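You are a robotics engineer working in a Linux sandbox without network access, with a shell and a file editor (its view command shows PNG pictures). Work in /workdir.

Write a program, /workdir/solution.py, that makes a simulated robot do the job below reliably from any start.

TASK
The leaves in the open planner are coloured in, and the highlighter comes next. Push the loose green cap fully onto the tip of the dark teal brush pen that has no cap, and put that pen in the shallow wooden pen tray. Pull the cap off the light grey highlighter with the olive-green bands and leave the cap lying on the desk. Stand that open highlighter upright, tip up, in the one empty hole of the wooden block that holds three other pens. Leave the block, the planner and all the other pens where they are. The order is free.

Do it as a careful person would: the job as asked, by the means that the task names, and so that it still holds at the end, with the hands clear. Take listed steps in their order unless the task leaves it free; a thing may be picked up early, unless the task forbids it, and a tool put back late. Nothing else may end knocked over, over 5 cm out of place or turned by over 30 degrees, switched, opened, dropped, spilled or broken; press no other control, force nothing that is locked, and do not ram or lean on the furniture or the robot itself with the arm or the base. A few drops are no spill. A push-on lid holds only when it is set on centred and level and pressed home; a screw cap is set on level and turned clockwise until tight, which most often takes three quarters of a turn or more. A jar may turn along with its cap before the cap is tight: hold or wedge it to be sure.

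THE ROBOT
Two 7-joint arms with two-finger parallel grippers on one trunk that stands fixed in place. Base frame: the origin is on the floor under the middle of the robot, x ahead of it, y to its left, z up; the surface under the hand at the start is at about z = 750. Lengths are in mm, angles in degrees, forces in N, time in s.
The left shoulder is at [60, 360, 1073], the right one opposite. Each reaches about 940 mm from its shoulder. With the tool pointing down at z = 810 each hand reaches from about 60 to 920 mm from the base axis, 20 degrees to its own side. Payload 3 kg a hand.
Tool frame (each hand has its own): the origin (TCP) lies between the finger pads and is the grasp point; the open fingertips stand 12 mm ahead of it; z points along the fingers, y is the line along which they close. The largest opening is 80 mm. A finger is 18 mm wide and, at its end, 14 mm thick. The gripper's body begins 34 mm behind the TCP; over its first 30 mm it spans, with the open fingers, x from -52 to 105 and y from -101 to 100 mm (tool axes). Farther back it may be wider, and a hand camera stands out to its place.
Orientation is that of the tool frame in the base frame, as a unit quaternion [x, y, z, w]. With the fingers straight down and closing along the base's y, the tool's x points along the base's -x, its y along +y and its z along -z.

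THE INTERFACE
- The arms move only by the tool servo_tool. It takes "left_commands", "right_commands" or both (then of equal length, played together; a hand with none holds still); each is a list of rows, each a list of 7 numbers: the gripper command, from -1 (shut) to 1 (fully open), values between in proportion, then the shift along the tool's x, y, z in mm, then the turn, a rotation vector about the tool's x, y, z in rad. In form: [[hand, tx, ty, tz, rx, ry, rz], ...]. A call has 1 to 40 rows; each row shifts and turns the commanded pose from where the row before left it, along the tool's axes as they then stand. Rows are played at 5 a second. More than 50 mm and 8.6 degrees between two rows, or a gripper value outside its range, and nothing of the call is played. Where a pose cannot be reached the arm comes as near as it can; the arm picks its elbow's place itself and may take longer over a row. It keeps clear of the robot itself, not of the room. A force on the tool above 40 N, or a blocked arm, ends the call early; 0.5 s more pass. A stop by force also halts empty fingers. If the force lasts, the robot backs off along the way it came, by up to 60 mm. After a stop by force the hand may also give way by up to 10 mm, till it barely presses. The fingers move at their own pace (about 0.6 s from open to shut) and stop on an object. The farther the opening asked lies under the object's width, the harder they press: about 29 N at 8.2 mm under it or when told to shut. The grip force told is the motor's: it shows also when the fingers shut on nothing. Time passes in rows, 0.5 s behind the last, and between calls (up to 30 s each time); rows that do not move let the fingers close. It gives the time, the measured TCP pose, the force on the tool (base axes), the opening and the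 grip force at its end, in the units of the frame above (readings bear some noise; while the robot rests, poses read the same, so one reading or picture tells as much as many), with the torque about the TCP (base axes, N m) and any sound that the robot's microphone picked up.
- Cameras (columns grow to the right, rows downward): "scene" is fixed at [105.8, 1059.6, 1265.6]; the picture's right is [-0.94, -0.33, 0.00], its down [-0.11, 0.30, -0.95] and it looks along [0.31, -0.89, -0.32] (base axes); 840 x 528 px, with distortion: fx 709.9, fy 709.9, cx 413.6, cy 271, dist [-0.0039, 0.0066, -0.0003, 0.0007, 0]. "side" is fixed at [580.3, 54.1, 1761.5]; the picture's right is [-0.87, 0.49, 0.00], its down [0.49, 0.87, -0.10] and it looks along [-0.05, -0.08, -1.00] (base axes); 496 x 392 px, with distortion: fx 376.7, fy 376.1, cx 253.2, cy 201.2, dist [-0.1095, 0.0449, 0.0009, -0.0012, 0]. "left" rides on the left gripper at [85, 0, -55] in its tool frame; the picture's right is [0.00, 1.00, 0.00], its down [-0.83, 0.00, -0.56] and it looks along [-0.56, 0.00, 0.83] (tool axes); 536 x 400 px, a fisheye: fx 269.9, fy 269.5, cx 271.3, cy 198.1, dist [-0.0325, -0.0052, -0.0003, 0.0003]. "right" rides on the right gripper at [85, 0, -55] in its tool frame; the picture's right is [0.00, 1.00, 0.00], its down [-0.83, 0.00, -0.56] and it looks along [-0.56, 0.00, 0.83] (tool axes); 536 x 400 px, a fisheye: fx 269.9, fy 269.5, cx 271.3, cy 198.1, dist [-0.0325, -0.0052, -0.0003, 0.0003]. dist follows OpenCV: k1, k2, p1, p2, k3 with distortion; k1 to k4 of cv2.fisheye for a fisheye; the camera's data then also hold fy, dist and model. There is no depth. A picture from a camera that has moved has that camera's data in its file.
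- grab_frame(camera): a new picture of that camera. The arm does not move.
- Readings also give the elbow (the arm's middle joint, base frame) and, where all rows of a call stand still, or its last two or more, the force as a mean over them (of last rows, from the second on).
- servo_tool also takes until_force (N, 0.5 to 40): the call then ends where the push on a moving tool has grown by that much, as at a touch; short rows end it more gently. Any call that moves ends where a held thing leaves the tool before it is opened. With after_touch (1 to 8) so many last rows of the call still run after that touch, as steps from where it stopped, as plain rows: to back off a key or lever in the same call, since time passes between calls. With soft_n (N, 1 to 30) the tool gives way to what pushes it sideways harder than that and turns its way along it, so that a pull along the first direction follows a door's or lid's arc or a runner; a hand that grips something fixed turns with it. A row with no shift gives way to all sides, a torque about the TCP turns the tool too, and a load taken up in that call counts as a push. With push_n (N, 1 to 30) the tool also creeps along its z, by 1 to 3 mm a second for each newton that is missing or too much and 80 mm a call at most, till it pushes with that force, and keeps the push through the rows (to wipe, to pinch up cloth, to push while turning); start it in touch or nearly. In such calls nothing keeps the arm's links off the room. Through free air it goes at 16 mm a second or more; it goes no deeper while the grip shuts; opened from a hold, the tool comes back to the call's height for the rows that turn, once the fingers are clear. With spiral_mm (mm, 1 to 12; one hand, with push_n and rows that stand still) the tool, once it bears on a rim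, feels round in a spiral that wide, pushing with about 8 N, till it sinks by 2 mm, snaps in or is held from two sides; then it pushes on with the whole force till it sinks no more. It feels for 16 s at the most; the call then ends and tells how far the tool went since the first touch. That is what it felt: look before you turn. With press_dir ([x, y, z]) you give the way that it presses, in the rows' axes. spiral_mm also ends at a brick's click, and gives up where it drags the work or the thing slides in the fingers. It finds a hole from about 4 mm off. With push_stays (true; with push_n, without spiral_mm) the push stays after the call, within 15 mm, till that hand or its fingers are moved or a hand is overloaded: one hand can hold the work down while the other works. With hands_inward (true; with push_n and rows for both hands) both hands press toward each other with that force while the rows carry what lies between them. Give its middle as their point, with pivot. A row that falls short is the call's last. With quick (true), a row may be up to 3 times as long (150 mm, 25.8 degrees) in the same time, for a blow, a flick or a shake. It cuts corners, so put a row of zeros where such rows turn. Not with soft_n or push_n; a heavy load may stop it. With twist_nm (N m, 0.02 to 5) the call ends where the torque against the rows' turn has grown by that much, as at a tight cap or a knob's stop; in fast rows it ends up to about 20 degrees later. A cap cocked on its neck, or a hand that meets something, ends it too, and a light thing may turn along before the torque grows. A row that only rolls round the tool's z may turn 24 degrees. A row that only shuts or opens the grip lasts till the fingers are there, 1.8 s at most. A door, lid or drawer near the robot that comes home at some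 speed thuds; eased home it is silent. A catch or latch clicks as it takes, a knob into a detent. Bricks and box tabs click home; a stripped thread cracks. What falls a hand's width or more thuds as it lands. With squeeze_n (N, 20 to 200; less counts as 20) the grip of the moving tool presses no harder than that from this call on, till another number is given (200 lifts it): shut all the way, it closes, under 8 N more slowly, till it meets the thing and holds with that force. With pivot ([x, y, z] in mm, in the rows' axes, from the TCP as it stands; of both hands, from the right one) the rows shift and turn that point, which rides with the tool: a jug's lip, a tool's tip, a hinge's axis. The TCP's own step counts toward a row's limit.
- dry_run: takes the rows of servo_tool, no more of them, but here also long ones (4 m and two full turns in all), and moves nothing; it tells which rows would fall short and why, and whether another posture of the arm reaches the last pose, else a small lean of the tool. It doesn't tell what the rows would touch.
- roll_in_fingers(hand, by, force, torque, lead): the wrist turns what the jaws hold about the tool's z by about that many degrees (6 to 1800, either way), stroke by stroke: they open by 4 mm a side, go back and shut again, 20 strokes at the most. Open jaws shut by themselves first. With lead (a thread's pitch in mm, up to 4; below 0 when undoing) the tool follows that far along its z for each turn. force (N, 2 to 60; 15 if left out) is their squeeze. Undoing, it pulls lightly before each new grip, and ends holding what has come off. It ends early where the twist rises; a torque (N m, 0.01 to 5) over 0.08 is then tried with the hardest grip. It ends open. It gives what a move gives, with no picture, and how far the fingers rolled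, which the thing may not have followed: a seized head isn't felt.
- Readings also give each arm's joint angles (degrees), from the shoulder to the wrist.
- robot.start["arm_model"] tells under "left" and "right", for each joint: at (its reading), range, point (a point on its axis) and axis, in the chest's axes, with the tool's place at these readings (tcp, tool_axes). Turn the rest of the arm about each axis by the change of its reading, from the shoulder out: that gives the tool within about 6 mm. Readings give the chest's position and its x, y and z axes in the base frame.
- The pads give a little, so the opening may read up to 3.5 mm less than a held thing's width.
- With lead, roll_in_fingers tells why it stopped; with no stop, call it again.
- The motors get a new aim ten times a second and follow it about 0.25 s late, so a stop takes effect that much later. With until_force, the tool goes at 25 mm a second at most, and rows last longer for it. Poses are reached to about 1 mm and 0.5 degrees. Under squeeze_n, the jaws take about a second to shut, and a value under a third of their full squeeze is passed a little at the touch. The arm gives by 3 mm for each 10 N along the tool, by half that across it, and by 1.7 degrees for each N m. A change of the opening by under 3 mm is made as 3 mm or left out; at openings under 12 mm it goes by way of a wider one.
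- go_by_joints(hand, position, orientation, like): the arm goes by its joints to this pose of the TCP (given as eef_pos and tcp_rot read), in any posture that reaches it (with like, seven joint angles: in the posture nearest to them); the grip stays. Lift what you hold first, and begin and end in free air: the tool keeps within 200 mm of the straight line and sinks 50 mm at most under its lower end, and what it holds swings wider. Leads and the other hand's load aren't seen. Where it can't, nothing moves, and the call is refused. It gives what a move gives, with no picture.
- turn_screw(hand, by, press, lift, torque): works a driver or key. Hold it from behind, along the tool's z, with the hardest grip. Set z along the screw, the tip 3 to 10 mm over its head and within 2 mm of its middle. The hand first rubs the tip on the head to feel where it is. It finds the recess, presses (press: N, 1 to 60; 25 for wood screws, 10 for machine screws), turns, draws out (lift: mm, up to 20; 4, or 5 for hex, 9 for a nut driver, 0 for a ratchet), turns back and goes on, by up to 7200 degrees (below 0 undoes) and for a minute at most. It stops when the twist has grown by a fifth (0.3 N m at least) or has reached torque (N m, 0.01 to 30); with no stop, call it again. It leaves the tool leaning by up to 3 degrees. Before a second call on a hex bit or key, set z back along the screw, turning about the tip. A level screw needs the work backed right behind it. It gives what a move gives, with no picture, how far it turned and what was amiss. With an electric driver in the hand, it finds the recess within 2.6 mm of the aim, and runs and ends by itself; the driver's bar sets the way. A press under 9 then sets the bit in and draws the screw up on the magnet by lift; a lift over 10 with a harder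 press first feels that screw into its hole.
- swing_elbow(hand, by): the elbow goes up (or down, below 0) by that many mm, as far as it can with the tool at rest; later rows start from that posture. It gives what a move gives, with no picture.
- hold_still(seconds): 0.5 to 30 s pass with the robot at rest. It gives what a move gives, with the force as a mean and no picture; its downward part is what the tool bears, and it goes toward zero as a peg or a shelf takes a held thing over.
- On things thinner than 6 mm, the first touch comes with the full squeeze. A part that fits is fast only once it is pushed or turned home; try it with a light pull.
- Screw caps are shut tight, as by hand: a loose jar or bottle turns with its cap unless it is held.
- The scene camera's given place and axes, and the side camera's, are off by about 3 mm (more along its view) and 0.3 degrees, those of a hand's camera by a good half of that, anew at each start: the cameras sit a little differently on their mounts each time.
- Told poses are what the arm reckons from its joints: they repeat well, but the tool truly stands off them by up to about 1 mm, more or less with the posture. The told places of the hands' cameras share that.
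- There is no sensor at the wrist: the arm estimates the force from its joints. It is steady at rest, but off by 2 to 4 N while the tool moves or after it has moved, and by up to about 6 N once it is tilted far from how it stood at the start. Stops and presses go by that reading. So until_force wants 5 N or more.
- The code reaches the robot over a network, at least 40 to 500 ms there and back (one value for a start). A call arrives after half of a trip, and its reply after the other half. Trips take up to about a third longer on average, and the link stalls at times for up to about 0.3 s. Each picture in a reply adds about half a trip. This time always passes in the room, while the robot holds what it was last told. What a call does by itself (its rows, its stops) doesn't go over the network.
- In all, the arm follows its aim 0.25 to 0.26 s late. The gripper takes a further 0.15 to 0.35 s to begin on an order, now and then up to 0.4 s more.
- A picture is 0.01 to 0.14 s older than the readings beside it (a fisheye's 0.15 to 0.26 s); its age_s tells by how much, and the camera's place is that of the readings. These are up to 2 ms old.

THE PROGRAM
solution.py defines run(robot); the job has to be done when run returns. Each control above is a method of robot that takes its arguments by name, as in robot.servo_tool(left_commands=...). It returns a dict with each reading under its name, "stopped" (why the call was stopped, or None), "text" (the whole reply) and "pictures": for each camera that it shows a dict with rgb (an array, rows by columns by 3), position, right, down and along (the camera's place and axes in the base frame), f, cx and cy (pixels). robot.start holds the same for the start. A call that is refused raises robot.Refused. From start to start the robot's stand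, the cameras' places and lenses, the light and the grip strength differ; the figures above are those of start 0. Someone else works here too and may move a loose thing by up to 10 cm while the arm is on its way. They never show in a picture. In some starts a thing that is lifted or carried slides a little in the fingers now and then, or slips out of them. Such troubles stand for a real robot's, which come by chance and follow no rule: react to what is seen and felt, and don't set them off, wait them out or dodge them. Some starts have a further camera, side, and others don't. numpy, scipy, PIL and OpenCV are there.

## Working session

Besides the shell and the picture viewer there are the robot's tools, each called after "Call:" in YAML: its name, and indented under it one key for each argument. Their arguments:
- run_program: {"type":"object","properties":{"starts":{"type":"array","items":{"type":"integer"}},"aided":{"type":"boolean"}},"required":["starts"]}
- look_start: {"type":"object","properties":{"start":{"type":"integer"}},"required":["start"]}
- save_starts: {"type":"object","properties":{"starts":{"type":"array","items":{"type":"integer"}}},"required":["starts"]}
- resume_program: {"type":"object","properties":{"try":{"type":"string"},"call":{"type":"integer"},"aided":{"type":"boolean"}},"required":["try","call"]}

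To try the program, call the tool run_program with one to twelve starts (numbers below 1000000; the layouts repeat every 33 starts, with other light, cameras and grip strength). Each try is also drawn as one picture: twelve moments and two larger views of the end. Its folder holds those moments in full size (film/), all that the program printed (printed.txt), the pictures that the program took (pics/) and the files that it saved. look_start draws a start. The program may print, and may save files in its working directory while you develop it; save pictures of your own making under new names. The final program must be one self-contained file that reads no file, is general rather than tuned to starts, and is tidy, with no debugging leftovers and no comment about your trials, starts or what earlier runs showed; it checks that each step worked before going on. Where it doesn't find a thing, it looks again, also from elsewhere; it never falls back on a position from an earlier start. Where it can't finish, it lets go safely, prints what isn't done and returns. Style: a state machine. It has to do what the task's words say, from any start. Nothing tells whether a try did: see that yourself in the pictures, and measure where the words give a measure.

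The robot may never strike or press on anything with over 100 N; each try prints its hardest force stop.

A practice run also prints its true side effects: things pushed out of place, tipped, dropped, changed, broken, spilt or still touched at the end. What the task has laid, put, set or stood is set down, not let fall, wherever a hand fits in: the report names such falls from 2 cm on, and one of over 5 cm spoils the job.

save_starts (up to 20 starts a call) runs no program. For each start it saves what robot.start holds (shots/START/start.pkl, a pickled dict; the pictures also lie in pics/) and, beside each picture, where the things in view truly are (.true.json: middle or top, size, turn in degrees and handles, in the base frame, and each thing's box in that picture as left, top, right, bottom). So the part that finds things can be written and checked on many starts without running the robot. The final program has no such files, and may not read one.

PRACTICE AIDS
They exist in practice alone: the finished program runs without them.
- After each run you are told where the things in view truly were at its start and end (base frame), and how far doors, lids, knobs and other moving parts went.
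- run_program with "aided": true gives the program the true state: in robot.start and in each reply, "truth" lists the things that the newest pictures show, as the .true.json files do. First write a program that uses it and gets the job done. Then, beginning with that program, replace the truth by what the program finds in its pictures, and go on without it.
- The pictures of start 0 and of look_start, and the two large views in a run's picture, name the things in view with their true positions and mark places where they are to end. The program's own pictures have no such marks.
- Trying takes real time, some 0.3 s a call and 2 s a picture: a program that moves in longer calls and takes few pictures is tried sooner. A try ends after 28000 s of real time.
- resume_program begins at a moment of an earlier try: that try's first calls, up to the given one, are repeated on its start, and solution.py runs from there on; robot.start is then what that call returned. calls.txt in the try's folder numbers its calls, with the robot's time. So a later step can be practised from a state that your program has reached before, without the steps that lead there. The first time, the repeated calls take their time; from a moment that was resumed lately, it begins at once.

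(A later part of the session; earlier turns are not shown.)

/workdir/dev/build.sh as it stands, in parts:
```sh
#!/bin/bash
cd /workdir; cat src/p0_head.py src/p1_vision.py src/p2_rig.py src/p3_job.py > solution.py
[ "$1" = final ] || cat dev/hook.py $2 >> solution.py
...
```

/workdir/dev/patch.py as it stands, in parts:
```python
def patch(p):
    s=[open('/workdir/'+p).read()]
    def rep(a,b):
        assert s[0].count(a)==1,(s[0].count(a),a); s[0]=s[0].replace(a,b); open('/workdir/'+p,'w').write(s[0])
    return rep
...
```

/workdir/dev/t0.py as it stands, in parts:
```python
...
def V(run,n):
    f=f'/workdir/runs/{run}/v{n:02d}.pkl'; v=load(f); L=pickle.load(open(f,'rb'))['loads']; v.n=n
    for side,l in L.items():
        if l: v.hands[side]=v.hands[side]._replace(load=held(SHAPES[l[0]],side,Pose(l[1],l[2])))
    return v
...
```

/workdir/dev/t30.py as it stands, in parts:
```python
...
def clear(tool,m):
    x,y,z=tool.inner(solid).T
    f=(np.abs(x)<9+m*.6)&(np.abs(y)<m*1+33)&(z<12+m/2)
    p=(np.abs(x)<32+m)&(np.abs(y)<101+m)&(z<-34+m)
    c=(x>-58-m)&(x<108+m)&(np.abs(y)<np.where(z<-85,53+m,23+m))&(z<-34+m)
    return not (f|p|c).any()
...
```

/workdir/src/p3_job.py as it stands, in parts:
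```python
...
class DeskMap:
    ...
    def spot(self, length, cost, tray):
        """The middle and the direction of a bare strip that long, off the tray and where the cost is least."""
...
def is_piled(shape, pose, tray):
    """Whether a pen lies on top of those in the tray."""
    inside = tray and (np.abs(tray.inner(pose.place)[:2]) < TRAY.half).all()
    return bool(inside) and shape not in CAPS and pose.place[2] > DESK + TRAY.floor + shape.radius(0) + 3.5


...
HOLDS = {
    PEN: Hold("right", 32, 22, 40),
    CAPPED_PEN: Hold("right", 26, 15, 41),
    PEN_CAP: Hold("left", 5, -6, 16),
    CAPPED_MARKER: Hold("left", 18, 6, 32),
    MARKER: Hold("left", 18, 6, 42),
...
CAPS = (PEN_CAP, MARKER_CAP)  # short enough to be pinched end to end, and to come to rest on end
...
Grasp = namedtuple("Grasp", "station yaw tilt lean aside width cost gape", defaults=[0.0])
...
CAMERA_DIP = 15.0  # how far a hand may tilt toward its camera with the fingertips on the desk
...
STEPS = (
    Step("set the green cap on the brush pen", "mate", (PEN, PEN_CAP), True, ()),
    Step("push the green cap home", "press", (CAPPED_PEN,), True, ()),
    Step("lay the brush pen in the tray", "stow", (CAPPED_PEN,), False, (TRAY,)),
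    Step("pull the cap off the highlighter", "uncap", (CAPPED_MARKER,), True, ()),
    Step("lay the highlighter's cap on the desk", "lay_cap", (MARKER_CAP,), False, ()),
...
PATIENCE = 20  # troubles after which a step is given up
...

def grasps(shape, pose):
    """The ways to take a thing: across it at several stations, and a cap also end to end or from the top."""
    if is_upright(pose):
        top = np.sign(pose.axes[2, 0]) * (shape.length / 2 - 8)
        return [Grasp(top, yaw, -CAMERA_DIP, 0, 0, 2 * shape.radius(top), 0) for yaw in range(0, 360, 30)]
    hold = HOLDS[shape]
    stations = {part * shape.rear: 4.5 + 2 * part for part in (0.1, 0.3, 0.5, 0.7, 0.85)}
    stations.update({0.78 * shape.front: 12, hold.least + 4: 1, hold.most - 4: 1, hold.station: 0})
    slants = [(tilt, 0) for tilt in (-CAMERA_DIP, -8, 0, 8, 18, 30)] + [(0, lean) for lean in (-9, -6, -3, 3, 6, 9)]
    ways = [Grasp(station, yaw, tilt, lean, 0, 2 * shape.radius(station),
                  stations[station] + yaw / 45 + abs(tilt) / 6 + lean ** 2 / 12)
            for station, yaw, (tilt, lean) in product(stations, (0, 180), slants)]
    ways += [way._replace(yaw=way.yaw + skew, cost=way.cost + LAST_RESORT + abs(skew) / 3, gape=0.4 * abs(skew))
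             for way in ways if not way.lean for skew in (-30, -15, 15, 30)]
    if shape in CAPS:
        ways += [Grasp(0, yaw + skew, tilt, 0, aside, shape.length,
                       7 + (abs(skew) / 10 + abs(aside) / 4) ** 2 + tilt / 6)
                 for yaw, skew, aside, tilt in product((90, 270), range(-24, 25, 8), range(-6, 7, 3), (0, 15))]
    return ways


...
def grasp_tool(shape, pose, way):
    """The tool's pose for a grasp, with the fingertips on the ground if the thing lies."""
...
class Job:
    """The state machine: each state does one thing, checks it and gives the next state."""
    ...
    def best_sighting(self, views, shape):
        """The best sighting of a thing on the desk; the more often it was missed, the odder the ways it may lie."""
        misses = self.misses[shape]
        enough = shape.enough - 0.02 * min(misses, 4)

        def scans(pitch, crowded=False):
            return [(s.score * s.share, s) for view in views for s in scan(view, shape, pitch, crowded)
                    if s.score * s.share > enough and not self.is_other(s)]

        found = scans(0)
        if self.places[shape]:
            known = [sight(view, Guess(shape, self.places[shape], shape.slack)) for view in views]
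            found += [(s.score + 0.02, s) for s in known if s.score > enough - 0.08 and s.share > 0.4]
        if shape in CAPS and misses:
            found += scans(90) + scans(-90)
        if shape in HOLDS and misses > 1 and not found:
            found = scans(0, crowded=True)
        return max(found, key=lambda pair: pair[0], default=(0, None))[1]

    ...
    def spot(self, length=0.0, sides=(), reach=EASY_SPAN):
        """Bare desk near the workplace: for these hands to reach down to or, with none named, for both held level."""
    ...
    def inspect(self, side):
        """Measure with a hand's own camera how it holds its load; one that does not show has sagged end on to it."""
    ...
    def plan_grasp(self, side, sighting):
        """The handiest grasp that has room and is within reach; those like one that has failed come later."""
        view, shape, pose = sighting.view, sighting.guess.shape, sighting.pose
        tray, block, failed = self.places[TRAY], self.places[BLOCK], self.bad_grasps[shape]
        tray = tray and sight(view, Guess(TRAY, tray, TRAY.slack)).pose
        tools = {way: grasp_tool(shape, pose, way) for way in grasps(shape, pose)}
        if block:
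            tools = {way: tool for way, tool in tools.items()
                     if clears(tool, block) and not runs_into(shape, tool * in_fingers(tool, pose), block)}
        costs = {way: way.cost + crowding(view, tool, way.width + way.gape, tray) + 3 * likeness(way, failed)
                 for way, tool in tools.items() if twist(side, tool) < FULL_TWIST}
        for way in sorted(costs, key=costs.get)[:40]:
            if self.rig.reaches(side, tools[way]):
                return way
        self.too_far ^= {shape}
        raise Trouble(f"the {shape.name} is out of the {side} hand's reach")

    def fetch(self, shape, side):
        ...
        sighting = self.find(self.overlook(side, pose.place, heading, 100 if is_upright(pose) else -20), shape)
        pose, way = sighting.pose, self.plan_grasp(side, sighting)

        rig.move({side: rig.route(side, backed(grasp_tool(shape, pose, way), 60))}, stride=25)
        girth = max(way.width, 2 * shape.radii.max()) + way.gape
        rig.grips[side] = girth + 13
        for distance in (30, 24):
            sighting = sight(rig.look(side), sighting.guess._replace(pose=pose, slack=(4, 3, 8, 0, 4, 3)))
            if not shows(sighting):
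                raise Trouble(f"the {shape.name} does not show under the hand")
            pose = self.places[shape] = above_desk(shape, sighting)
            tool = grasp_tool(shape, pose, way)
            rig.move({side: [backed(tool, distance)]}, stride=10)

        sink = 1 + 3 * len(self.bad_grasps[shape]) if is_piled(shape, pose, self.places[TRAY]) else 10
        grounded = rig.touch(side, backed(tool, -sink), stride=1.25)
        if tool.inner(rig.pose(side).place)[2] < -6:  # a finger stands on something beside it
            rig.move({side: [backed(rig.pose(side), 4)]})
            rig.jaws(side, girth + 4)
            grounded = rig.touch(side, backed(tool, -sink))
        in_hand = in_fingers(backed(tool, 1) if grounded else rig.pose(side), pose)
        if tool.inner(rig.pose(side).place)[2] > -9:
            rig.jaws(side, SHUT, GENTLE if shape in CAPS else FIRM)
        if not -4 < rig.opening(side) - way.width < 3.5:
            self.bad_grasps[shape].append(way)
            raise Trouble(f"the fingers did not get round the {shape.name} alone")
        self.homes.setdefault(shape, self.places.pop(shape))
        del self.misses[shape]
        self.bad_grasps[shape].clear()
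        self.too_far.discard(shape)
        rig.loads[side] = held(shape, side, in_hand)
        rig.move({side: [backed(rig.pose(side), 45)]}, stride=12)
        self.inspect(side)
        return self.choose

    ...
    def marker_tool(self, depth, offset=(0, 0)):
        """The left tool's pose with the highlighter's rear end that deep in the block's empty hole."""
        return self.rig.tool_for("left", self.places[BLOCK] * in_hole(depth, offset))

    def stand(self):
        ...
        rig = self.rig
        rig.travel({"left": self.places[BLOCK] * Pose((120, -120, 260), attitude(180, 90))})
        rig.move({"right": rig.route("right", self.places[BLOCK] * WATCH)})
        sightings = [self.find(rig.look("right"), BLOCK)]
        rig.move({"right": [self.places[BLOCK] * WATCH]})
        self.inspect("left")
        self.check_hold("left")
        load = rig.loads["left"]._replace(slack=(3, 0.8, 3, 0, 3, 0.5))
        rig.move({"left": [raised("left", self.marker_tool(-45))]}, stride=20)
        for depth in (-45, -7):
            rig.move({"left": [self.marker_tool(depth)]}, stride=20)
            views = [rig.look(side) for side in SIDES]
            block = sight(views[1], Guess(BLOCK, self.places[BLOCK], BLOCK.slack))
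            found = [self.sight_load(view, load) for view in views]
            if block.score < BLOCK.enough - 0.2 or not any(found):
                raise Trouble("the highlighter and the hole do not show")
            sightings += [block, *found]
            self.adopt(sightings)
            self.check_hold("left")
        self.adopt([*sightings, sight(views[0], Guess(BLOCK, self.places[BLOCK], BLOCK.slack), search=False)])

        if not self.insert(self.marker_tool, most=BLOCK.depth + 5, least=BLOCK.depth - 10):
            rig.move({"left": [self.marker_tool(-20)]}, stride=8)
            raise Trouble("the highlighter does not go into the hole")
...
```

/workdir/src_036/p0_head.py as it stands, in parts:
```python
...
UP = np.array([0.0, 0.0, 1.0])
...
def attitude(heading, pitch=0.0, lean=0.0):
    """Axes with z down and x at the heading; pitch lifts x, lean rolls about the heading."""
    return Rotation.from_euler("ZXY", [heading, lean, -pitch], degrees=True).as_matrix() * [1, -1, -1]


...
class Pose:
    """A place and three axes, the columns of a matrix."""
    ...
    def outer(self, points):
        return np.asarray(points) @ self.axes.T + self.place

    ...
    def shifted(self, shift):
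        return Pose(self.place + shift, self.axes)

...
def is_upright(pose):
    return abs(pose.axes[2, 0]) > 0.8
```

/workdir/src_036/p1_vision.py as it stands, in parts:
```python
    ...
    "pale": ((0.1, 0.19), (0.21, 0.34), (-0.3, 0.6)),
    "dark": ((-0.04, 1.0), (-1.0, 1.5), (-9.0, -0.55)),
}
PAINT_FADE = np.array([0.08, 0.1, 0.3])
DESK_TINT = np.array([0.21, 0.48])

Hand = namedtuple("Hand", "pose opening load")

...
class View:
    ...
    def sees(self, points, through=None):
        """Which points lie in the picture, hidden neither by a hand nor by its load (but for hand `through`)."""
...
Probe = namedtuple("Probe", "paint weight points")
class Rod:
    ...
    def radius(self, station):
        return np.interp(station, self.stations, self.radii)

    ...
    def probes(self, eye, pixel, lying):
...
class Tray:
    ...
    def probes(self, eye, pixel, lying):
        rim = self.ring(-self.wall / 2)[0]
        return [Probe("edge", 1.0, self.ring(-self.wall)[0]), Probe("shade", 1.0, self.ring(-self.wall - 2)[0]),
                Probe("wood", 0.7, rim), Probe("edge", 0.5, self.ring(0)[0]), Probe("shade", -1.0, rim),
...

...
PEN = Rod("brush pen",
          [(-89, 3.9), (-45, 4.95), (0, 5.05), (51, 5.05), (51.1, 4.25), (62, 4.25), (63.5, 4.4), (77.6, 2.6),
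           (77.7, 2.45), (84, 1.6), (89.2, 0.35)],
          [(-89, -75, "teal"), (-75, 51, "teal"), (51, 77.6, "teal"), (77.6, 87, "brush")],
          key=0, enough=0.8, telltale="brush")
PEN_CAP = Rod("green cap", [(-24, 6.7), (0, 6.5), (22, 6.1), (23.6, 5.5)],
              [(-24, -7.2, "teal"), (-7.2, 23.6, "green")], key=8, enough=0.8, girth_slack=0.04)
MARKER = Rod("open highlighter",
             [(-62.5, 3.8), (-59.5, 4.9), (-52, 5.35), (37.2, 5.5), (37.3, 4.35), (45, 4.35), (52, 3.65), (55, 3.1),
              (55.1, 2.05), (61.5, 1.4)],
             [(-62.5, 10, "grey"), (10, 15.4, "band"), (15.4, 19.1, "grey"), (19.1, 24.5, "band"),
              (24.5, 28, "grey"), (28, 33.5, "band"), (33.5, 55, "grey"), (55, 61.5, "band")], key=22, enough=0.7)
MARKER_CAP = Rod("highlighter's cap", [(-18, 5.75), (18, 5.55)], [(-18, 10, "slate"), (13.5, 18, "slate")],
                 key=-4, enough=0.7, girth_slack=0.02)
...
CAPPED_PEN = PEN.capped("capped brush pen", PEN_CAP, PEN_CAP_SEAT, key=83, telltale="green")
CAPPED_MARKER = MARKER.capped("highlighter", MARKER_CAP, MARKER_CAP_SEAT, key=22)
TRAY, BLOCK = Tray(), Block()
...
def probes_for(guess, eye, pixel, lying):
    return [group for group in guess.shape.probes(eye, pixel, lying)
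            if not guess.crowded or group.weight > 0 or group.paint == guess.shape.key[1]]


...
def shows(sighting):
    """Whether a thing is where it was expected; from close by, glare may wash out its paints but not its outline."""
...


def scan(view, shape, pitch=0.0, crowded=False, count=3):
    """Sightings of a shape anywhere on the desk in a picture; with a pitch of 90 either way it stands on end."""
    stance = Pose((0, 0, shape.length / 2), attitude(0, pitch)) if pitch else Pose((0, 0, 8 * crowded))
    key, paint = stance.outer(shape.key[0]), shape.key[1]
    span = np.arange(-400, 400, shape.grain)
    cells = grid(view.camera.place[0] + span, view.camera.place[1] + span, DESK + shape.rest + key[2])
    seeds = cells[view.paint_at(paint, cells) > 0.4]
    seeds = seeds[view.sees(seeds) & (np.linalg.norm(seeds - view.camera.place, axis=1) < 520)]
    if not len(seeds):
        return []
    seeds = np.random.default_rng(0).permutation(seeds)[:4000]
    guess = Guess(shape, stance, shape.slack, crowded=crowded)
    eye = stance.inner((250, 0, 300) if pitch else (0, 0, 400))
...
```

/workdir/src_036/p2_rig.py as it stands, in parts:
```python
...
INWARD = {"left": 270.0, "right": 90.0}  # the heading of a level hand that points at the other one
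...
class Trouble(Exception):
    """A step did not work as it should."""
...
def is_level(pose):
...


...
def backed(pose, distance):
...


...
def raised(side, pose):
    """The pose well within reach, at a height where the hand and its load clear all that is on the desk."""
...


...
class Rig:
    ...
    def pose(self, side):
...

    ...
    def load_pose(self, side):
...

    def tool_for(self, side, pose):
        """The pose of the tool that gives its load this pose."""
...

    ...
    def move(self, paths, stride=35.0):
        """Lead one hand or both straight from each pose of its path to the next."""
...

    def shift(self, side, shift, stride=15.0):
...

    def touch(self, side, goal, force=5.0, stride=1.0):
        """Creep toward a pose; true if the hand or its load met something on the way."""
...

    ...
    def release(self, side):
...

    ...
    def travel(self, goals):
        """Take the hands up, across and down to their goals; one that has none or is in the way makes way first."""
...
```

```bash
cd /workdir && cat > /tmp/p.py <<'EOF'
exec(open('dev/patch.py').read()); rep=patch('src/p1_vision.py')
rep('''    "dark": ((-0.04, 1.0), (-1.0, 1.5), (-9.0, -0.55)),
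}
''','''    "dark": ((-0.04, 1.0), (-1.0, 1.5), (-9.0, -0.55)),
    "dull": ((-0.4, 0.1), (0.0, 0.33), (-2.4, -0.5)),
    "olive": ((-0.15, 0.1), (0.35, 0.75), (-1.7, -0.3)),
}
ON_END = {"teal": "dull", "brush": "dull", "slate": "dull", "green": "olive"}  # upright sides take the desk's tint
''')
rep('''    return [group for group in guess.shape.probes(eye, pixel, lying)
            if not guess.crowded or group.weight > 0 or group.paint == guess.shape.key[1]]
''','''    repaint = {} if lying or guess.hand else ON_END
    return [Probe(repaint.get(paint, paint), weight, points)
            for paint, weight, points in guess.shape.probes(eye, pixel, lying)
            if not guess.crowded or weight > 0 or paint == guess.shape.key[1]]
''')
rep('''    stance = Pose((0, 0, shape.length / 2), attitude(0, pitch)) if pitch else Pose((0, 0, 8 * crowded))
    key, paint = stance.outer(shape.key[0]), shape.key[1]
''','''    stance = Pose((0, 0, 2 - shape.rest - shape.rear), attitude(0, pitch)) if pitch else Pose((0, 0, 8 * crowded))
    key, paint = stance.outer(shape.key[0]), (ON_END if pitch else {}).get(shape.key[1], shape.key[1])
''')
rep=patch('src/p3_job.py')
rep('''def grasps(shape, pose):
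    """The ways to take a thing: across it at several stations, and a cap also end to end or from the top."""
    if is_upright(pose):
        top = np.sign(pose.axes[2, 0]) * (shape.length / 2 - 8)
        return [Grasp(top, yaw, -CAMERA_DIP, 0, 0, 2 * shape.radius(top), 0) for yaw in range(0, 360, 30)]
    hold = HOLDS[shape]
''','''def upright_grasps(side, shape, pose):
    """The ways to take a thing that stands on end: a cap from the top, a pen with a level hand."""
    if shape in CAPS:
        top = np.sign(pose.axes[2, 0]) * (shape.length / 2 - 8)
        return [Grasp(top, yaw, -CAMERA_DIP, 0, 0, 2 * shape.radius(top), 0) for yaw in range(0, 360, 30)]
    station = HOLDS[shape].most - 8
    return [Grasp(station, skew - INWARD[side], 90, 0, 0, 2 * shape.radius(station), abs(skew))
            for skew in range(-45, 46, 15)]


def lying_grasps(shape):
    """The ways to take a thing that lies: across it at several stations, and a cap also end to end."""
    hold = HOLDS[shape]
''')
rep('''        tools = {way: grasp_tool(shape, pose, way) for way in grasps(shape, pose)}
''','''        ways = upright_grasps(side, shape, pose) if is_upright(pose) else lying_grasps(shape)
        tools = {way: grasp_tool(shape, pose, way) for way in ways}
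''')
rep('''        if shape in CAPS and misses:
            found += scans(90) + scans(-90)
''','''        if shape in HOLDS and misses:
            found += scans(90) + (scans(-90) if shape in CAPS else [])
''')
rep('''        sink = 1 + 3 * len(self.bad_grasps[shape]) if is_piled(shape, pose, self.places[TRAY]) else 10
        grounded''','''        groundless = is_level(tool) or is_piled(shape, pose, self.places[TRAY])
        sink = 1 + 3 * len(self.bad_grasps[shape]) if groundless else 10
        grounded''')
rep('''        rig.move({side: [backed(rig.pose(side), 45)]}, stride=12)
''','''        rig.move({side: [backed(rig.pose(side), 35).shifted(10 * UP)]}, stride=12)
''')
rep('''        rig.move({"left": [raised("left", self.marker_tool(-45))]}, stride=20)
        for depth in (-45, -7):
            rig.move({"left": [self.marker_tool(depth)]}, stride=20)
''','''        stops = ((-45, (25, 0)), (-7, (0, 0)))  # the first keeps wide of the other pens, should the load be aslant
        rig.move({"left": [raised("left", self.marker_tool(*stops[0]))]}, stride=20)
        for stop in stops:
            rig.move({"left": [self.marker_tool(*stop)]}, stride=20)
''')
rep('''            if block.score < BLOCK.enough - 0.2 or not any(found):
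''','''            if block.score < BLOCK.enough - 0.2 or not found[1]:
''')
EOF
python3 /tmp/p.py; awk 'length>120' src/*.py
cat > /tmp/a.py <<'EOF'
exec(open('/workdir/dev/t0.py').read())
def go(run,ns,shape,c):
    c=np.array(c,float)
    for n in ns:
        v=V(run,n); t=time.time()
        if not v.sees(c[None])[0] or np.linalg.norm(c-v.camera.place)>480: vis='(hidden)'
        else: vis=''
        print(run,n,vis,[(p,'%.2f/%.1f'%(s.score,s.share),(s.pose.place-c).round()) for p in ((90,-90) if shape in CAPS else (90,)) for s in scan(v,shape,p)[:2] if s.score*s.share>0.5],'%.1fs'%(time.time()-t))
go('038_start72',range(14,35),PEN_CAP,(637,-142,774))
go('029_start9',range(23,32),CAPPED_PEN,(645,-273,839))
go('036_start19',range(13,25),PEN,(646,-267,839))
go('034_start10',range(16,28),MARKER,(489,211,812))
EOF
python3 /tmp/a.py | sed 's/array//g'
```

```text
038_start72 14  [(90, '0.58/1.0', ([-2., -1., -1.])), (90, '0.51/1.0', ([-58.,  90.,   7.])), (-90, '0.66/1.0', ([-66.,  94.,   1.])), (-90, '0.55/1.0', ([-51.,  94.,   5.]))] 1.0s
038_start72 15 (hidden) [] 0.8s
038_start72 16 (hidden) [] 0.7s
038_start72 17 (hidden) [] 1.1s
038_start72 18  [(90, '0.90/1.0', ([-3., -3.,  0.])), (90, '0.90/1.0', ([-3., -3.,  0.]))] 1.0s
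038_start72 19 (hidden) [] 0.6s
038_start72 20  [(90, '0.78/1.0', ([-0., -2., -1.])), (90, '0.78/1.0', ([-0., -2., -1.])), (-90, '0.56/1.0', ([-0., -3., -2.])), (-90, '0.56/1.0', ([-0., -4., -2.]))] 0.8s
038_start72 21  [(90, '0.92/1.0', ([ 1.,  0., -0.])), (90, '0.92/1.0', ([ 1., -0., -1.])), (-90, '0.58/1.0', ([  3., -10.,   6.])), (-90, '0.58/1.0', ([  4., -15.,   1.]))] 0.9s
038_start72 22 (hidden) [] 0.9s
038_start72 23 (hidden) [] 0.5s
038_start72 24  [(90, '0.82/1.0', ([-5., -3.,  0.])), (90, '0.82/1.0', ([-5., -3.,  0.])), (-90, '0.55/1.0', ([ 1.,  2., -7.])), (-90, '0.55/1.0', ([-3., -2., -3.]))] 0.9s
038_start72 25 (hidden) [(90, '0.89/1.0', ([ 1.,  1., -1.])), (90, '0.89/1.0', ([ 1.,  1., -1.])), (-90, '0.61/1.0', ([  7., -16.,   3.])), (-90, '0.54/1.0', ([ 3., -5., -2.]))] 0.9s
038_start72 26  [(90, '0.77/1.0', ([-3., -1., -2.])), (90, '0.77/1.0', ([-3., -2., -1.]))] 0.8s
038_start72 27 (hidden) [] 0.5s
038_start72 28 (hidden) [] 0.6s
038_start72 29 (hidden) [(-90, '0.55/1.0', ([-38., 477.,   4.]))] 0.3s
038_start72 30  [(90, '0.83/1.0', ([-1., -5.,  0.])), (90, '0.83/1.0', ([-1., -4., -1.]))] 0.8s
038_start72 31  [(90, '0.90/1.0', ([ 1.,  1., -1.])), (90, '0.89/1.0', ([ 1.,  1., -0.])), (-90, '0.62/1.0', ([  8., -13.,   2.])), (-90, '0.62/1.0', ([ 6., -9.,  5.]))] 0.9s
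038_start72 32 (hidden) [] 0.5s
038_start72 33  [(90, '0.91/1.0', ([ 2.,  0., -0.])), (90, '0.91/1.0', ([ 2.,  1., -0.])), (-90, '0.61/1.0', ([  2., -10.,   7.])), (-90, '0.61/1.0', ([  2., -11.,   6.]))] 0.8s
038_start72 34  [(-90, '0.67/1.0', ([-66.,  93.,   2.])), (-90, '0.50/1.0', ([-45.,  92.,   5.]))] 0.9s
029_start9 23  [(90, '0.83/1.0', ([-1.,  4., -6.])), (90, '0.83/1.0', ([-1.,  4., -6.]))] 1.0s
029_start9 24 (hidden) [] 1.0s
029_start9 25  [] 1.1s
029_start9 26 (hidden) [] 0.4s
029_start9 27  [(90, '0.89/1.0', ([ 1., -1., -2.])), (90, '0.89/1.0', ([ 1., -1., -2.]))] 1.0s
029_start9 28 (hidden) [] 0.4s
029_start9 29  [(90, '0.66/1.0', ([ 2., -0., -4.])), (90, '0.59/1.0', ([ 2.,  0., -0.]))] 1.0s
029_start9 30 (hidden) [] 0.5s
029_start9 31  [(90, '0.96/1.0', ([ 2., -1., -1.])), (90, '0.96/1.0', ([ 2., -1., -1.]))] 1.1s
036_start19 13  [(90, '0.79/1.0', ([0., 0., 0.])), (90, '0.79/1.0', ([0., 1., 0.]))] 1.0s
036_start19 14 (hidden) [] 1.0s
036_start19 15  [(90, '0.59/1.0', ([-274.,  148.,   -1.]))] 1.3s
036_start19 16 (hidden) [(90, '0.70/1.0', ([-59., 597.,  -3.])), (90, '0.70/1.0', ([-59., 597.,  -3.]))] 1.2s
036_start19 17  [(90, '0.94/0.9', ([-2., -2.,  2.])), (90, '0.93/0.9', ([-2., -2.,  1.]))] 1.2s
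036_start19 18 (hidden) [] 0.5s
036_start19 19  [(90, '0.68/1.0', ([0., 0., 0.])), (90, '0.68/1.0', ([0., 0., 1.]))] 1.0s
036_start19 20 (hidden) [] 0.9s
036_start19 21  [(90, '0.85/1.0', ([-2.,  3.,  2.])), (90, '0.85/1.0', ([-2.,  2.,  2.]))] 1.0s
036_start19 22  [] 1.1s
036_start19 23 (hidden) [] 0.3s
036_start19 24 (hidden) [] 0.2s
034_start10 16  [(90, '0.59/1.0', ([-0., -0.,  4.])), (90, '0.56/1.0', ([-1., -0.,  5.]))] 1.0s
034_start10 17  [(90, '0.76/1.0', ([-3., -1.,  3.])), (90, '0.76/1.0', ([-3., -1.,  3.]))] 1.0s
034_start10 18  [(90, '0.76/0.9', ([-3., -2.,  2.])), (90, '0.76/0.9', ([-3., -2.,  3.]))] 1.0s
034_start10 19  [(90, '0.73/0.8', ([-2., -5.,  6.])), (90, '0.73/0.8', ([-2., -5.,  6.]))] 1.2s
034_start10 20  [(90, '0.67/1.0', ([ 0., -0.,  2.])), (90, '0.67/1.0', ([ 0., -0.,  2.]))] 1.0s
034_start10 21 (hidden) [] 0.6s
034_start10 22 (hidden) [] 0.9s
034_start10 23 (hidden) [] 1.1s
034_start10 24  [] 1.0s
034_start10 25 (hidden) [] 1.1s
034_start10 26  [(90, '0.79/1.0', ([-4., -2.,  4.])), (90, '0.78/1.0', ([-2., -0.,  2.]))] 1.1s
034_start10 27  [(90, '0.69/1.0', ([-3.,  3.,  6.])), (90, '0.66/1.0', ([-0., -1.,  5.]))] 1.0s
```

```bash
cd /workdir && cat > /tmp/p.py <<'EOF'
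exec(open('dev/patch.py').read()); rep=patch('src/p3_job.py')
rep('''            if not shows(sighting):
                raise Trouble(f"the {shape.name} does not show under the hand")
''','''            if not shows(sighting):
                self.misses[shape] += 1
                raise Trouble(f"the {shape.name} does not show under the hand")
''')
EOF
python3 /tmp/p.py
cat > dev/upright.py <<'EOF'


# ======================= development: leave each thing standing on end once, to practise taking it
_rng = [None]; _todo = [PEN_CAP, PEN, CAPPED_PEN, CAPPED_MARKER, MARKER_CAP, MARKER]; PATIENCE = 9
def _stand_up(self, shape):
    rig, rng, side = self.rig, _rng[0], HOLDS[shape].side
    _todo.remove(shape)
    place = self.spot().place + (rng.uniform(-8, 20), rng.uniform(-30, 110), 0)
    lift = 45 if shape in CAPS else 8
    rig.travel({side: rig.tool_for(side, Pose(place + (lift - shape.rear) * UP, attitude(INWARD[side], 90)))})
    if shape not in CAPS:
        self.inspect(side)
        rig.move({side: [rig.tool_for(side, Pose(place + (lift - shape.rear) * UP, attitude(INWARD[side], 90)))]})
        rig.touch(side, rig.pose(side).shifted(-20 * UP)); rig.shift(side, 1 * UP)
    print("DROPPED", shape.name, "from", rig.load_pose(side).place.round(), "troubles before", sum(self.troubles.values()))
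    self.troubles.clear(); self.misses.clear(); self.bad_grasps.clear()
    rig.dropped[shape] = rig.load_pose(side); rig.release(side); rig.move({side: [backed(rig.pose(side), 50)]})
    raise Trouble("let go on purpose")
def _hooked(name, shapes):
    f = getattr(Job, name)
    def g(self):
        for shape in shapes:
            if shape in _todo: _stand_up(self, shape)
        return f(self)
    setattr(Job, name, g)
for _s in STEPS:
    if _s.state != "press": _hooked(_s.state, _s.loads[::-1])
_init0 = Job.__init__
def _init(self, robot):
    _init0(self, robot)
    _rng[0] = np.random.default_rng(int(np.asarray(robot.start["pictures"]["left"]["rgb"]).sum()))
Job.__init__ = _init
EOF
dev/build.sh dev dev/upright.py; cat dev/drops.py
```

```text
1663 solution.py
import sys,re,glob
for d in sorted(glob.glob('/workdir/runs/%s_start*'%sys.argv[1]),key=lambda d:int(d.split('start')[1])):
    L=open(d+'/printed.txt').read().splitlines(); print('==',d.split('/')[-1],L[-1][:90] if L else '')
    out='';first=False
    for l in L:
        if l.startswith('DROPPED'):
            if out: print('  ',out)
            out=re.sub(r'\s+',' ',l[8:].split('troubles')[0]); first=True; continue
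        if not out: continue
        m=re.match(r' *[\d.]+ c\d+ (SURVEY|PUT_DOWN|FETCH) ?(.*)',l)
        if m: out+=' '+m[1][0]+(m[2].split()[-1][0] if m[1]!='SURVEY' else '')
        m=re.match(r'    scan v(\d+). (.*?) +([\d.]+)/[\d.]+ \[(.*?)\]',l)
        if m and first and 'tray' not in l: out+=' (v%s %s @%s)'%(m[1],m[3],','.join(str(round(float(x))) for x in m[4].split())); first=False
        if l.startswith('Trouble') and 'lost its' not in l: out+=' !'+l.split(': ',1)[1][4:48]+'!'
        if 'STOP' in l and 'left the tool' not in l: out+=' STOP'
        if 'GRASP' in l: out+=' g'+','.join(str(round(x)) for x in eval(l.split('GRASP')[1])[:5])
        if 'Traceback' in l: out+=' TRACEBACK'
    print('  ',out)
```

Call:
run_program:
  starts: [1,2,3]
  aided: true

```text
start 1: the program ran to its end; ended at 1157 s after 421 calls; force stops 0; side effects: none; picture: runs/039_start1/film.png
truly, at the start (base frame, mm): sage brush pen middle [768.0, -154.0, 767.0], turned 13.0 degrees; pen tray top [450.0, -200.0, 755.0], turned -90.0 degrees; olive highlighter middle [418.0, 50.0, 756.0], turned -90.0 degrees; marker stand's hole top [520.0, 206.0, 754.0], turned 90.0 degrees; blush highlighter cap middle [521.0, 180.0, 872.0], turned -180.0 degrees; sepia fineliner cap middle [521.0, 154.0, 872.0], turned -180.0 degrees; black fineliner cap middle [521.0, 128.0, 872.0], turned -180.0 degrees; blush highlighter middle [520.0, 180.0, 816.0], turned -180.0 degrees; sepia fineliner middle [520.0, 154.0, 816.0], turned -180.0 degrees; black fineliner middle [520.0, 128.0, 816.0], turned -180.0 degrees; mist pen cap middle [522.0, -197.0, 761.0], turned -90.0 degrees; brick pen cap middle [520.0, -217.0, 761.0], turned -90.0 degrees; cocoa pen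 cap middle [521.0, -176.0, 761.0], turned -90.0 degrees; mist brush pen middle [447.0, -197.0, 760.0], turned -90.0 degrees; brick brush pen middle [445.0, -217.0, 760.0], turned -90.0 degrees; cocoa brush pen middle [446.0, -176.0, 760.0], turned -90.0 degrees
truly, at the end (base frame, mm): sage brush pen middle [456.0, -268.0, 760.0], turned 106.0 degrees; pen tray top [450.0, -200.0, 755.0], turned -90.0 degrees; olive highlighter middle [520.0, 208.0, 816.0], turned 45.0 degrees; marker stand's hole top [520.0, 207.0, 754.0], turned 90.0 degrees; olive highlighter cap middle [663.0, -250.0, 755.0], turned 115.0 degrees; rose brush pen middle [717.0, -267.0, 755.0], turned 154.0 degrees; black fineliner cap middle [521.0, 128.0, 872.0], turned 180.0 degrees; sepia fineliner cap middle [521.0, 154.0, 872.0], turned 180.0 degrees; rose pen cap middle [751.0, -199.0, 756.0], turned 154.0 degrees; brick pen cap middle [520.0, -217.0, 761.0], turned -90.0 degrees; blush highlighter cap middle [521.0, 180.0, 872.0], turned 180.0 degrees; mist pen cap middle [522.0, -197.0, 761.0], turned -90.0 degrees; cocoa pen cap middle [521.0, -176.0, 761.0], turned -90.0 degrees; binder clip lever middle [702.0, 130.0, 765.0], turned to 32.3 degrees (shut 0.0, open 67.0); sky pen cap middle [520.0, -156.0, 761.0], turned -90.0 degrees; left calendar page middle [727.0, 66.0, 762.0], its own corners [[609.0, 96.0, 764.0], [653.0, -34.0, 759.0], [847.0, 35.0, 759.0], [799.0, 164.0, 764.0]], 100% lying open
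truly, parts that move: binder clip lever turns from 0 (shut) to 67 (open) degrees: 32.9 at the start, 31.9 to 34.2 on the way, 32.3 at the end; binder clip lever turns from 0 (shut) to 68 (open) degrees: 31.4 at the start, 31.4 to 31.4 on the way, 31.4 at the end; planner cover turns from 0 (shut) to 180 (open) degrees: 177.9 at the start, 177.9 to 177.9 on the way, 177.9 at the end; binder clip lever turns from 0 (shut) to 67 (open) degrees: 32.4 at the start, 32.3 to 32.4 on the way, 32.3 at the end; label printer's power key slides from 0 (shut) to 2 (open) mm: -0 at the start, -0 to -0 on the way, -0 at the end; print key slides from 0 (shut) to 2 (open) mm: -0 at the start, -0 to -0 on the way, -0 at the end; cassette flap turns from 0 (shut) to 110 (open) degrees: -0 at the start, -0 to -0 on the way, -0 at the end; ink pad lid turns from 0 (shut) to 175 (open) degrees: -0 at the start, -0 to -0 on the way, -0 at the end
                                                                                                                                                                                                                                                                                                                                                                                                                                                                                                                                                                                                                                                                                                                                                                                                                                                                                                                                                                                                                                                                                                                                                                                                                                                                                                                                                                                                                                                                                                                  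                                                                                                                                                                                                                                                                                                                                                                                                                                                                                                                                                                                                                                                                                                                                                                                                                                                                                                                                                                                 
END 1156.4 c421 {'stand': 2} ['lay_cap', 'mate', 'press', 'stand', 'stow', 'uncap', 'withdraw']

start 2: the program ran to its end; ended at 1175 s after 443 calls; force stops 0; side effects: none; picture: runs/039_start2/film.png
truly, at the start (base frame, mm): sage brush pen middle [768.0, -104.0, 767.0], turned 13.0 degrees; pen tray top [450.0, -150.0, 755.0], turned -90.0 degrees; olive highlighter middle [418.0, 100.0, 756.0], turned -90.0 degrees; marker stand's hole top [520.0, 256.0, 754.0], turned 90.0 degrees; blush highlighter cap middle [521.0, 230.0, 872.0], turned 180.0 degrees; sepia fineliner cap middle [521.0, 204.0, 872.0], turned 180.0 degrees; black fineliner cap middle [521.0, 178.0, 872.0], turned 180.0 degrees; blush highlighter middle [520.0, 230.0, 816.0], turned 180.0 degrees; sepia fineliner middle [520.0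, 204.0, 816.0], turned 180.0 degrees; mist pen cap middle [522.0, -147.0, 761.0], turned -90.0 degrees; brick pen cap middle [520.0, -167.0, 761.0], turned -90.0 degrees; cocoa pen cap middle [521.0, -126.0, 761.0], turned -90.0 degrees; sky pen cap middle [520.0, -106.0, 761.0], turned -90.0 degrees; black fineliner middle [520.0, 178.0, 816.0], turned 180.0 degrees; mist brush pen middle [446.0, -147.0, 760.0], turned -90.0 degrees; brick brush pen middle [444.0, -167.0, 760.0], turned -90.0 degrees
truly, at the end (base frame, mm): sage brush pen middle [456.0, -221.0, 761.0], turned -73.0 degrees; pen tray top [450.0, -150.0, 755.0], turned -90.0 degrees; olive highlighter middle [521.0, 258.0, 816.0], turned 29.0 degrees; marker stand's hole top [520.0, 256.0, 754.0], turned 90.0 degrees; olive highlighter cap middle [639.0, -246.0, 757.0], turned 100.0 degrees; rose brush pen middle [718.0, -217.0, 755.0], turned 154.0 degrees; black fineliner cap middle [521.0, 178.0, 872.0], turned 180.0 degrees; sepia fineliner cap middle [521.0, 204.0, 872.0], turned 180.0 degrees; eraser middle [580.0, -420.0, 756.0], turned -70.0 degrees; brick pen cap middle [520.0, -167.0, 761.0], turned -90.0 degrees; rose pen cap middle [751.0, -149.0, 756.0], turned 154.0 degrees; left calendar page middle [727.0, 116.0, 762.0], its own corners [[609.0, 146.0, 764.0], [653.0, 15.0, 759.0], [847.0, 84.0, 759.0], [799.0, 214.0, 764.0]], 100% lying open; blush highlighter cap middle [521.0, 230.0, 872.0], turned 180.0 degrees; mist pen cap middle [522.0, -147.0, 761.0], turned -90.0 degrees; planner cover middle [726.0, 118.0, 757.0], turned to 177.9 degrees (shut 0.0, open 180.0); binder clip lever middle [702.0, 180.0, 765.0], turned to 32.1 degrees (shut 0.0, open 67.0)
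truly, parts that move: binder clip lever turns from 0 (shut) to 67 (open) degrees: 32.9 at the start, 32.1 to 34.2 on the way, 32.1 at the end; planner cover turns from 0 (shut) to 180 (open) degrees: 177.9 at the start, 177.9 to 177.9 on the way, 177.9 at the end; binder clip lever turns from 0 (shut) to 68 (open) degrees: 31.4 at the start, 31.4 to 31.4 on the way, 31.4 at the end; binder clip lever turns from 0 (shut) to 67 (open) degrees: 32.9 at the start, 32.1 to 32.9 on the way, 32.1 at the end; label printer's power key slides from 0 (shut) to 2 (open) mm: -0 at the start, -0 to -0 on the way, -0 at the end; print key slides from 0 (shut) to 2 (open) mm: -0 at the start, -0 to -0 on the way, -0 at the end; cassette flap turns from 0 (shut) to 110 (open) degrees: -0 at the start, -0 to -0 on the way, -0 at the end; binder clip lever turns from 0 (shut) to 68 (open) degrees: 31.4 at the start, 31.4 to 31.4 on the way, 31.4 at the end
                                                                                                                                                                                                                                                                                                                                                                                                                                                                                                                                                                                                                                                                                                                                                                                                                                                                                                                                                                                                                                                                                                                                                                                                                                                                                                                                                                                                                                                                                                     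                                                                                                                                                                                                                                                                                                                                                                                                                                                                                                                                                                                                                                                                                                                                                                                                                                                                                                                                                                                              
END 1174.8 c443 {'stand': 2} ['lay_cap', 'mate', 'press', 'stand', 'stow', 'uncap', 'withdraw']

start 3: the program ran to its end; ended at 1200 s after 445 calls; force stops 0; side effects: none; picture: runs/039_start3/film.png
truly, at the start (base frame, mm): sage brush pen middle [818.0, -104.0, 767.0], turned 13.0 degrees; pen tray top [500.0, -150.0, 755.0], turned -90.0 degrees; olive highlighter middle [468.0, 100.0, 756.0], turned -90.0 degrees; marker stand's hole top [570.0, 256.0, 754.0], turned 90.0 degrees; blush highlighter cap middle [571.0, 230.0, 872.0], turned 180.0 degrees; sepia fineliner cap middle [571.0, 204.0, 872.0], turned 180.0 degrees; black fineliner cap middle [571.0, 178.0, 872.0], turned 180.0 degrees; brick brush pen middle [494.0, -167.0, 760.0], turned -90.0 degrees; mist brush pen middle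 [496.0, -147.0, 760.0], turned -90.0 degrees; brick pen cap middle [570.0, -167.0, 761.0], turned -90.0 degrees; pen tray middle [500.0, -150.0, 758.0], turned -90.0 degrees; cocoa brush pen middle [495.0, -126.0, 760.0], turned -90.0 degrees; mist pen cap middle [572.0, -147.0, 761.0], turned -90.0 degrees; cocoa pen cap middle [571.0, -126.0, 761.0], turned -90.0 degrees; sky brush pen middle [494.0, -106.0, 760.0], turned -90.0 degrees; sky pen cap middle [570.0, -106.0, 761.0], turned -90.0 degrees
truly, at the end (base frame, mm): sage brush pen middle [506.0, -221.0, 761.0], turned 105.0 degrees; pen tray top [500.0, -152.0, 755.0], turned -90.0 degrees; olive highlighter middle [572.0, 256.0, 816.0], turned 30.0 degrees; marker stand's hole top [570.0, 256.0, 754.0], turned 90.0 degrees; olive highlighter cap middle [647.0, -252.0, 755.0], turned 10.0 degrees; black fineliner cap middle [571.0, 178.0, 872.0], turned 180.0 degrees; sepia fineliner cap middle [571.0, 204.0, 872.0], turned 180.0 degrees; blush highlighter cap middle [571.0, 230.0, 872.0], turned 180.0 degrees; rose brush pen middle [767.0, -217.0, 755.0], turned 154.0 degrees; brick pen cap middle [570.0, -168.0, 761.0], turned -90.0 degrees; eraser middle [630.0, -420.0, 756.0], turned -70.0 degrees; mist pen cap middle [572.0, -148.0, 761.0], turned -90.0 degrees; black fineliner middle [570.0, 178.0, 816.0], turned 180.0 degrees; cocoa pen cap middle [571.0, -127.0, 761.0], turned -90.0 degrees; sepia fineliner middle [570.0, 204.0, 816.0], turned 180.0 degrees; sky pen cap middle [570.0, -107.0, 761.0], turned -90.0 degrees
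truly, parts that move: binder clip lever turns from 0 (shut) to 67 (open) degrees: 32.9 at the start, 32.4 to 33.2 on the way, 32.4 at the end; planner cover turns from 0 (shut) to 180 (open) degrees: 177.9 at the start, 177.9 to 177.9 on the way, 177.9 at the end; binder clip lever turns from 0 (shut) to 67 (open) degrees: 32.9 at the start, 32.3 to 33.8 on the way, 32.4 at the end; binder clip lever turns from 0 (shut) to 68 (open) degrees: 31.4 at the start, 31.4 to 31.4 on the way, 31.4 at the end; binder clip lever turns from 0 (shut) to 68 (open) degrees: 31.4 at the start, 31.4 to 31.4 on the way, 31.4 at the end; label printer's power key slides from 0 (shut) to 2 (open) mm: -0 at the start, -0 to -0 on the way, -0 at the end; print key slides from 0 (shut) to 2 (open) mm: -0 at the start, -0 to -0 on the way, -0 at the end; cassette flap turns from 0 (shut) to 110 (open) degrees: -0 at the start, -0 to -0 on the way, -0 at the end
                                                                                                                                                                                                                                                                                                                                                                                                                                                                                                                                                                                                                                                                                                                                                                                                                                                                                                                                                                                                                                                                                                                                                                                                                                                                                                                                                                                                                                                                                                     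                                                                                                                                                                                                                                                                                                                                                                                                                                                                                                                                                                                                                                                                                                                                                                                                                                                                                                                                                                                              
END 1200.2 c445 {'stand': 2} ['lay_cap', 'mate', 'press', 'stand', 'stow', 'uncap', 'withdraw']
```

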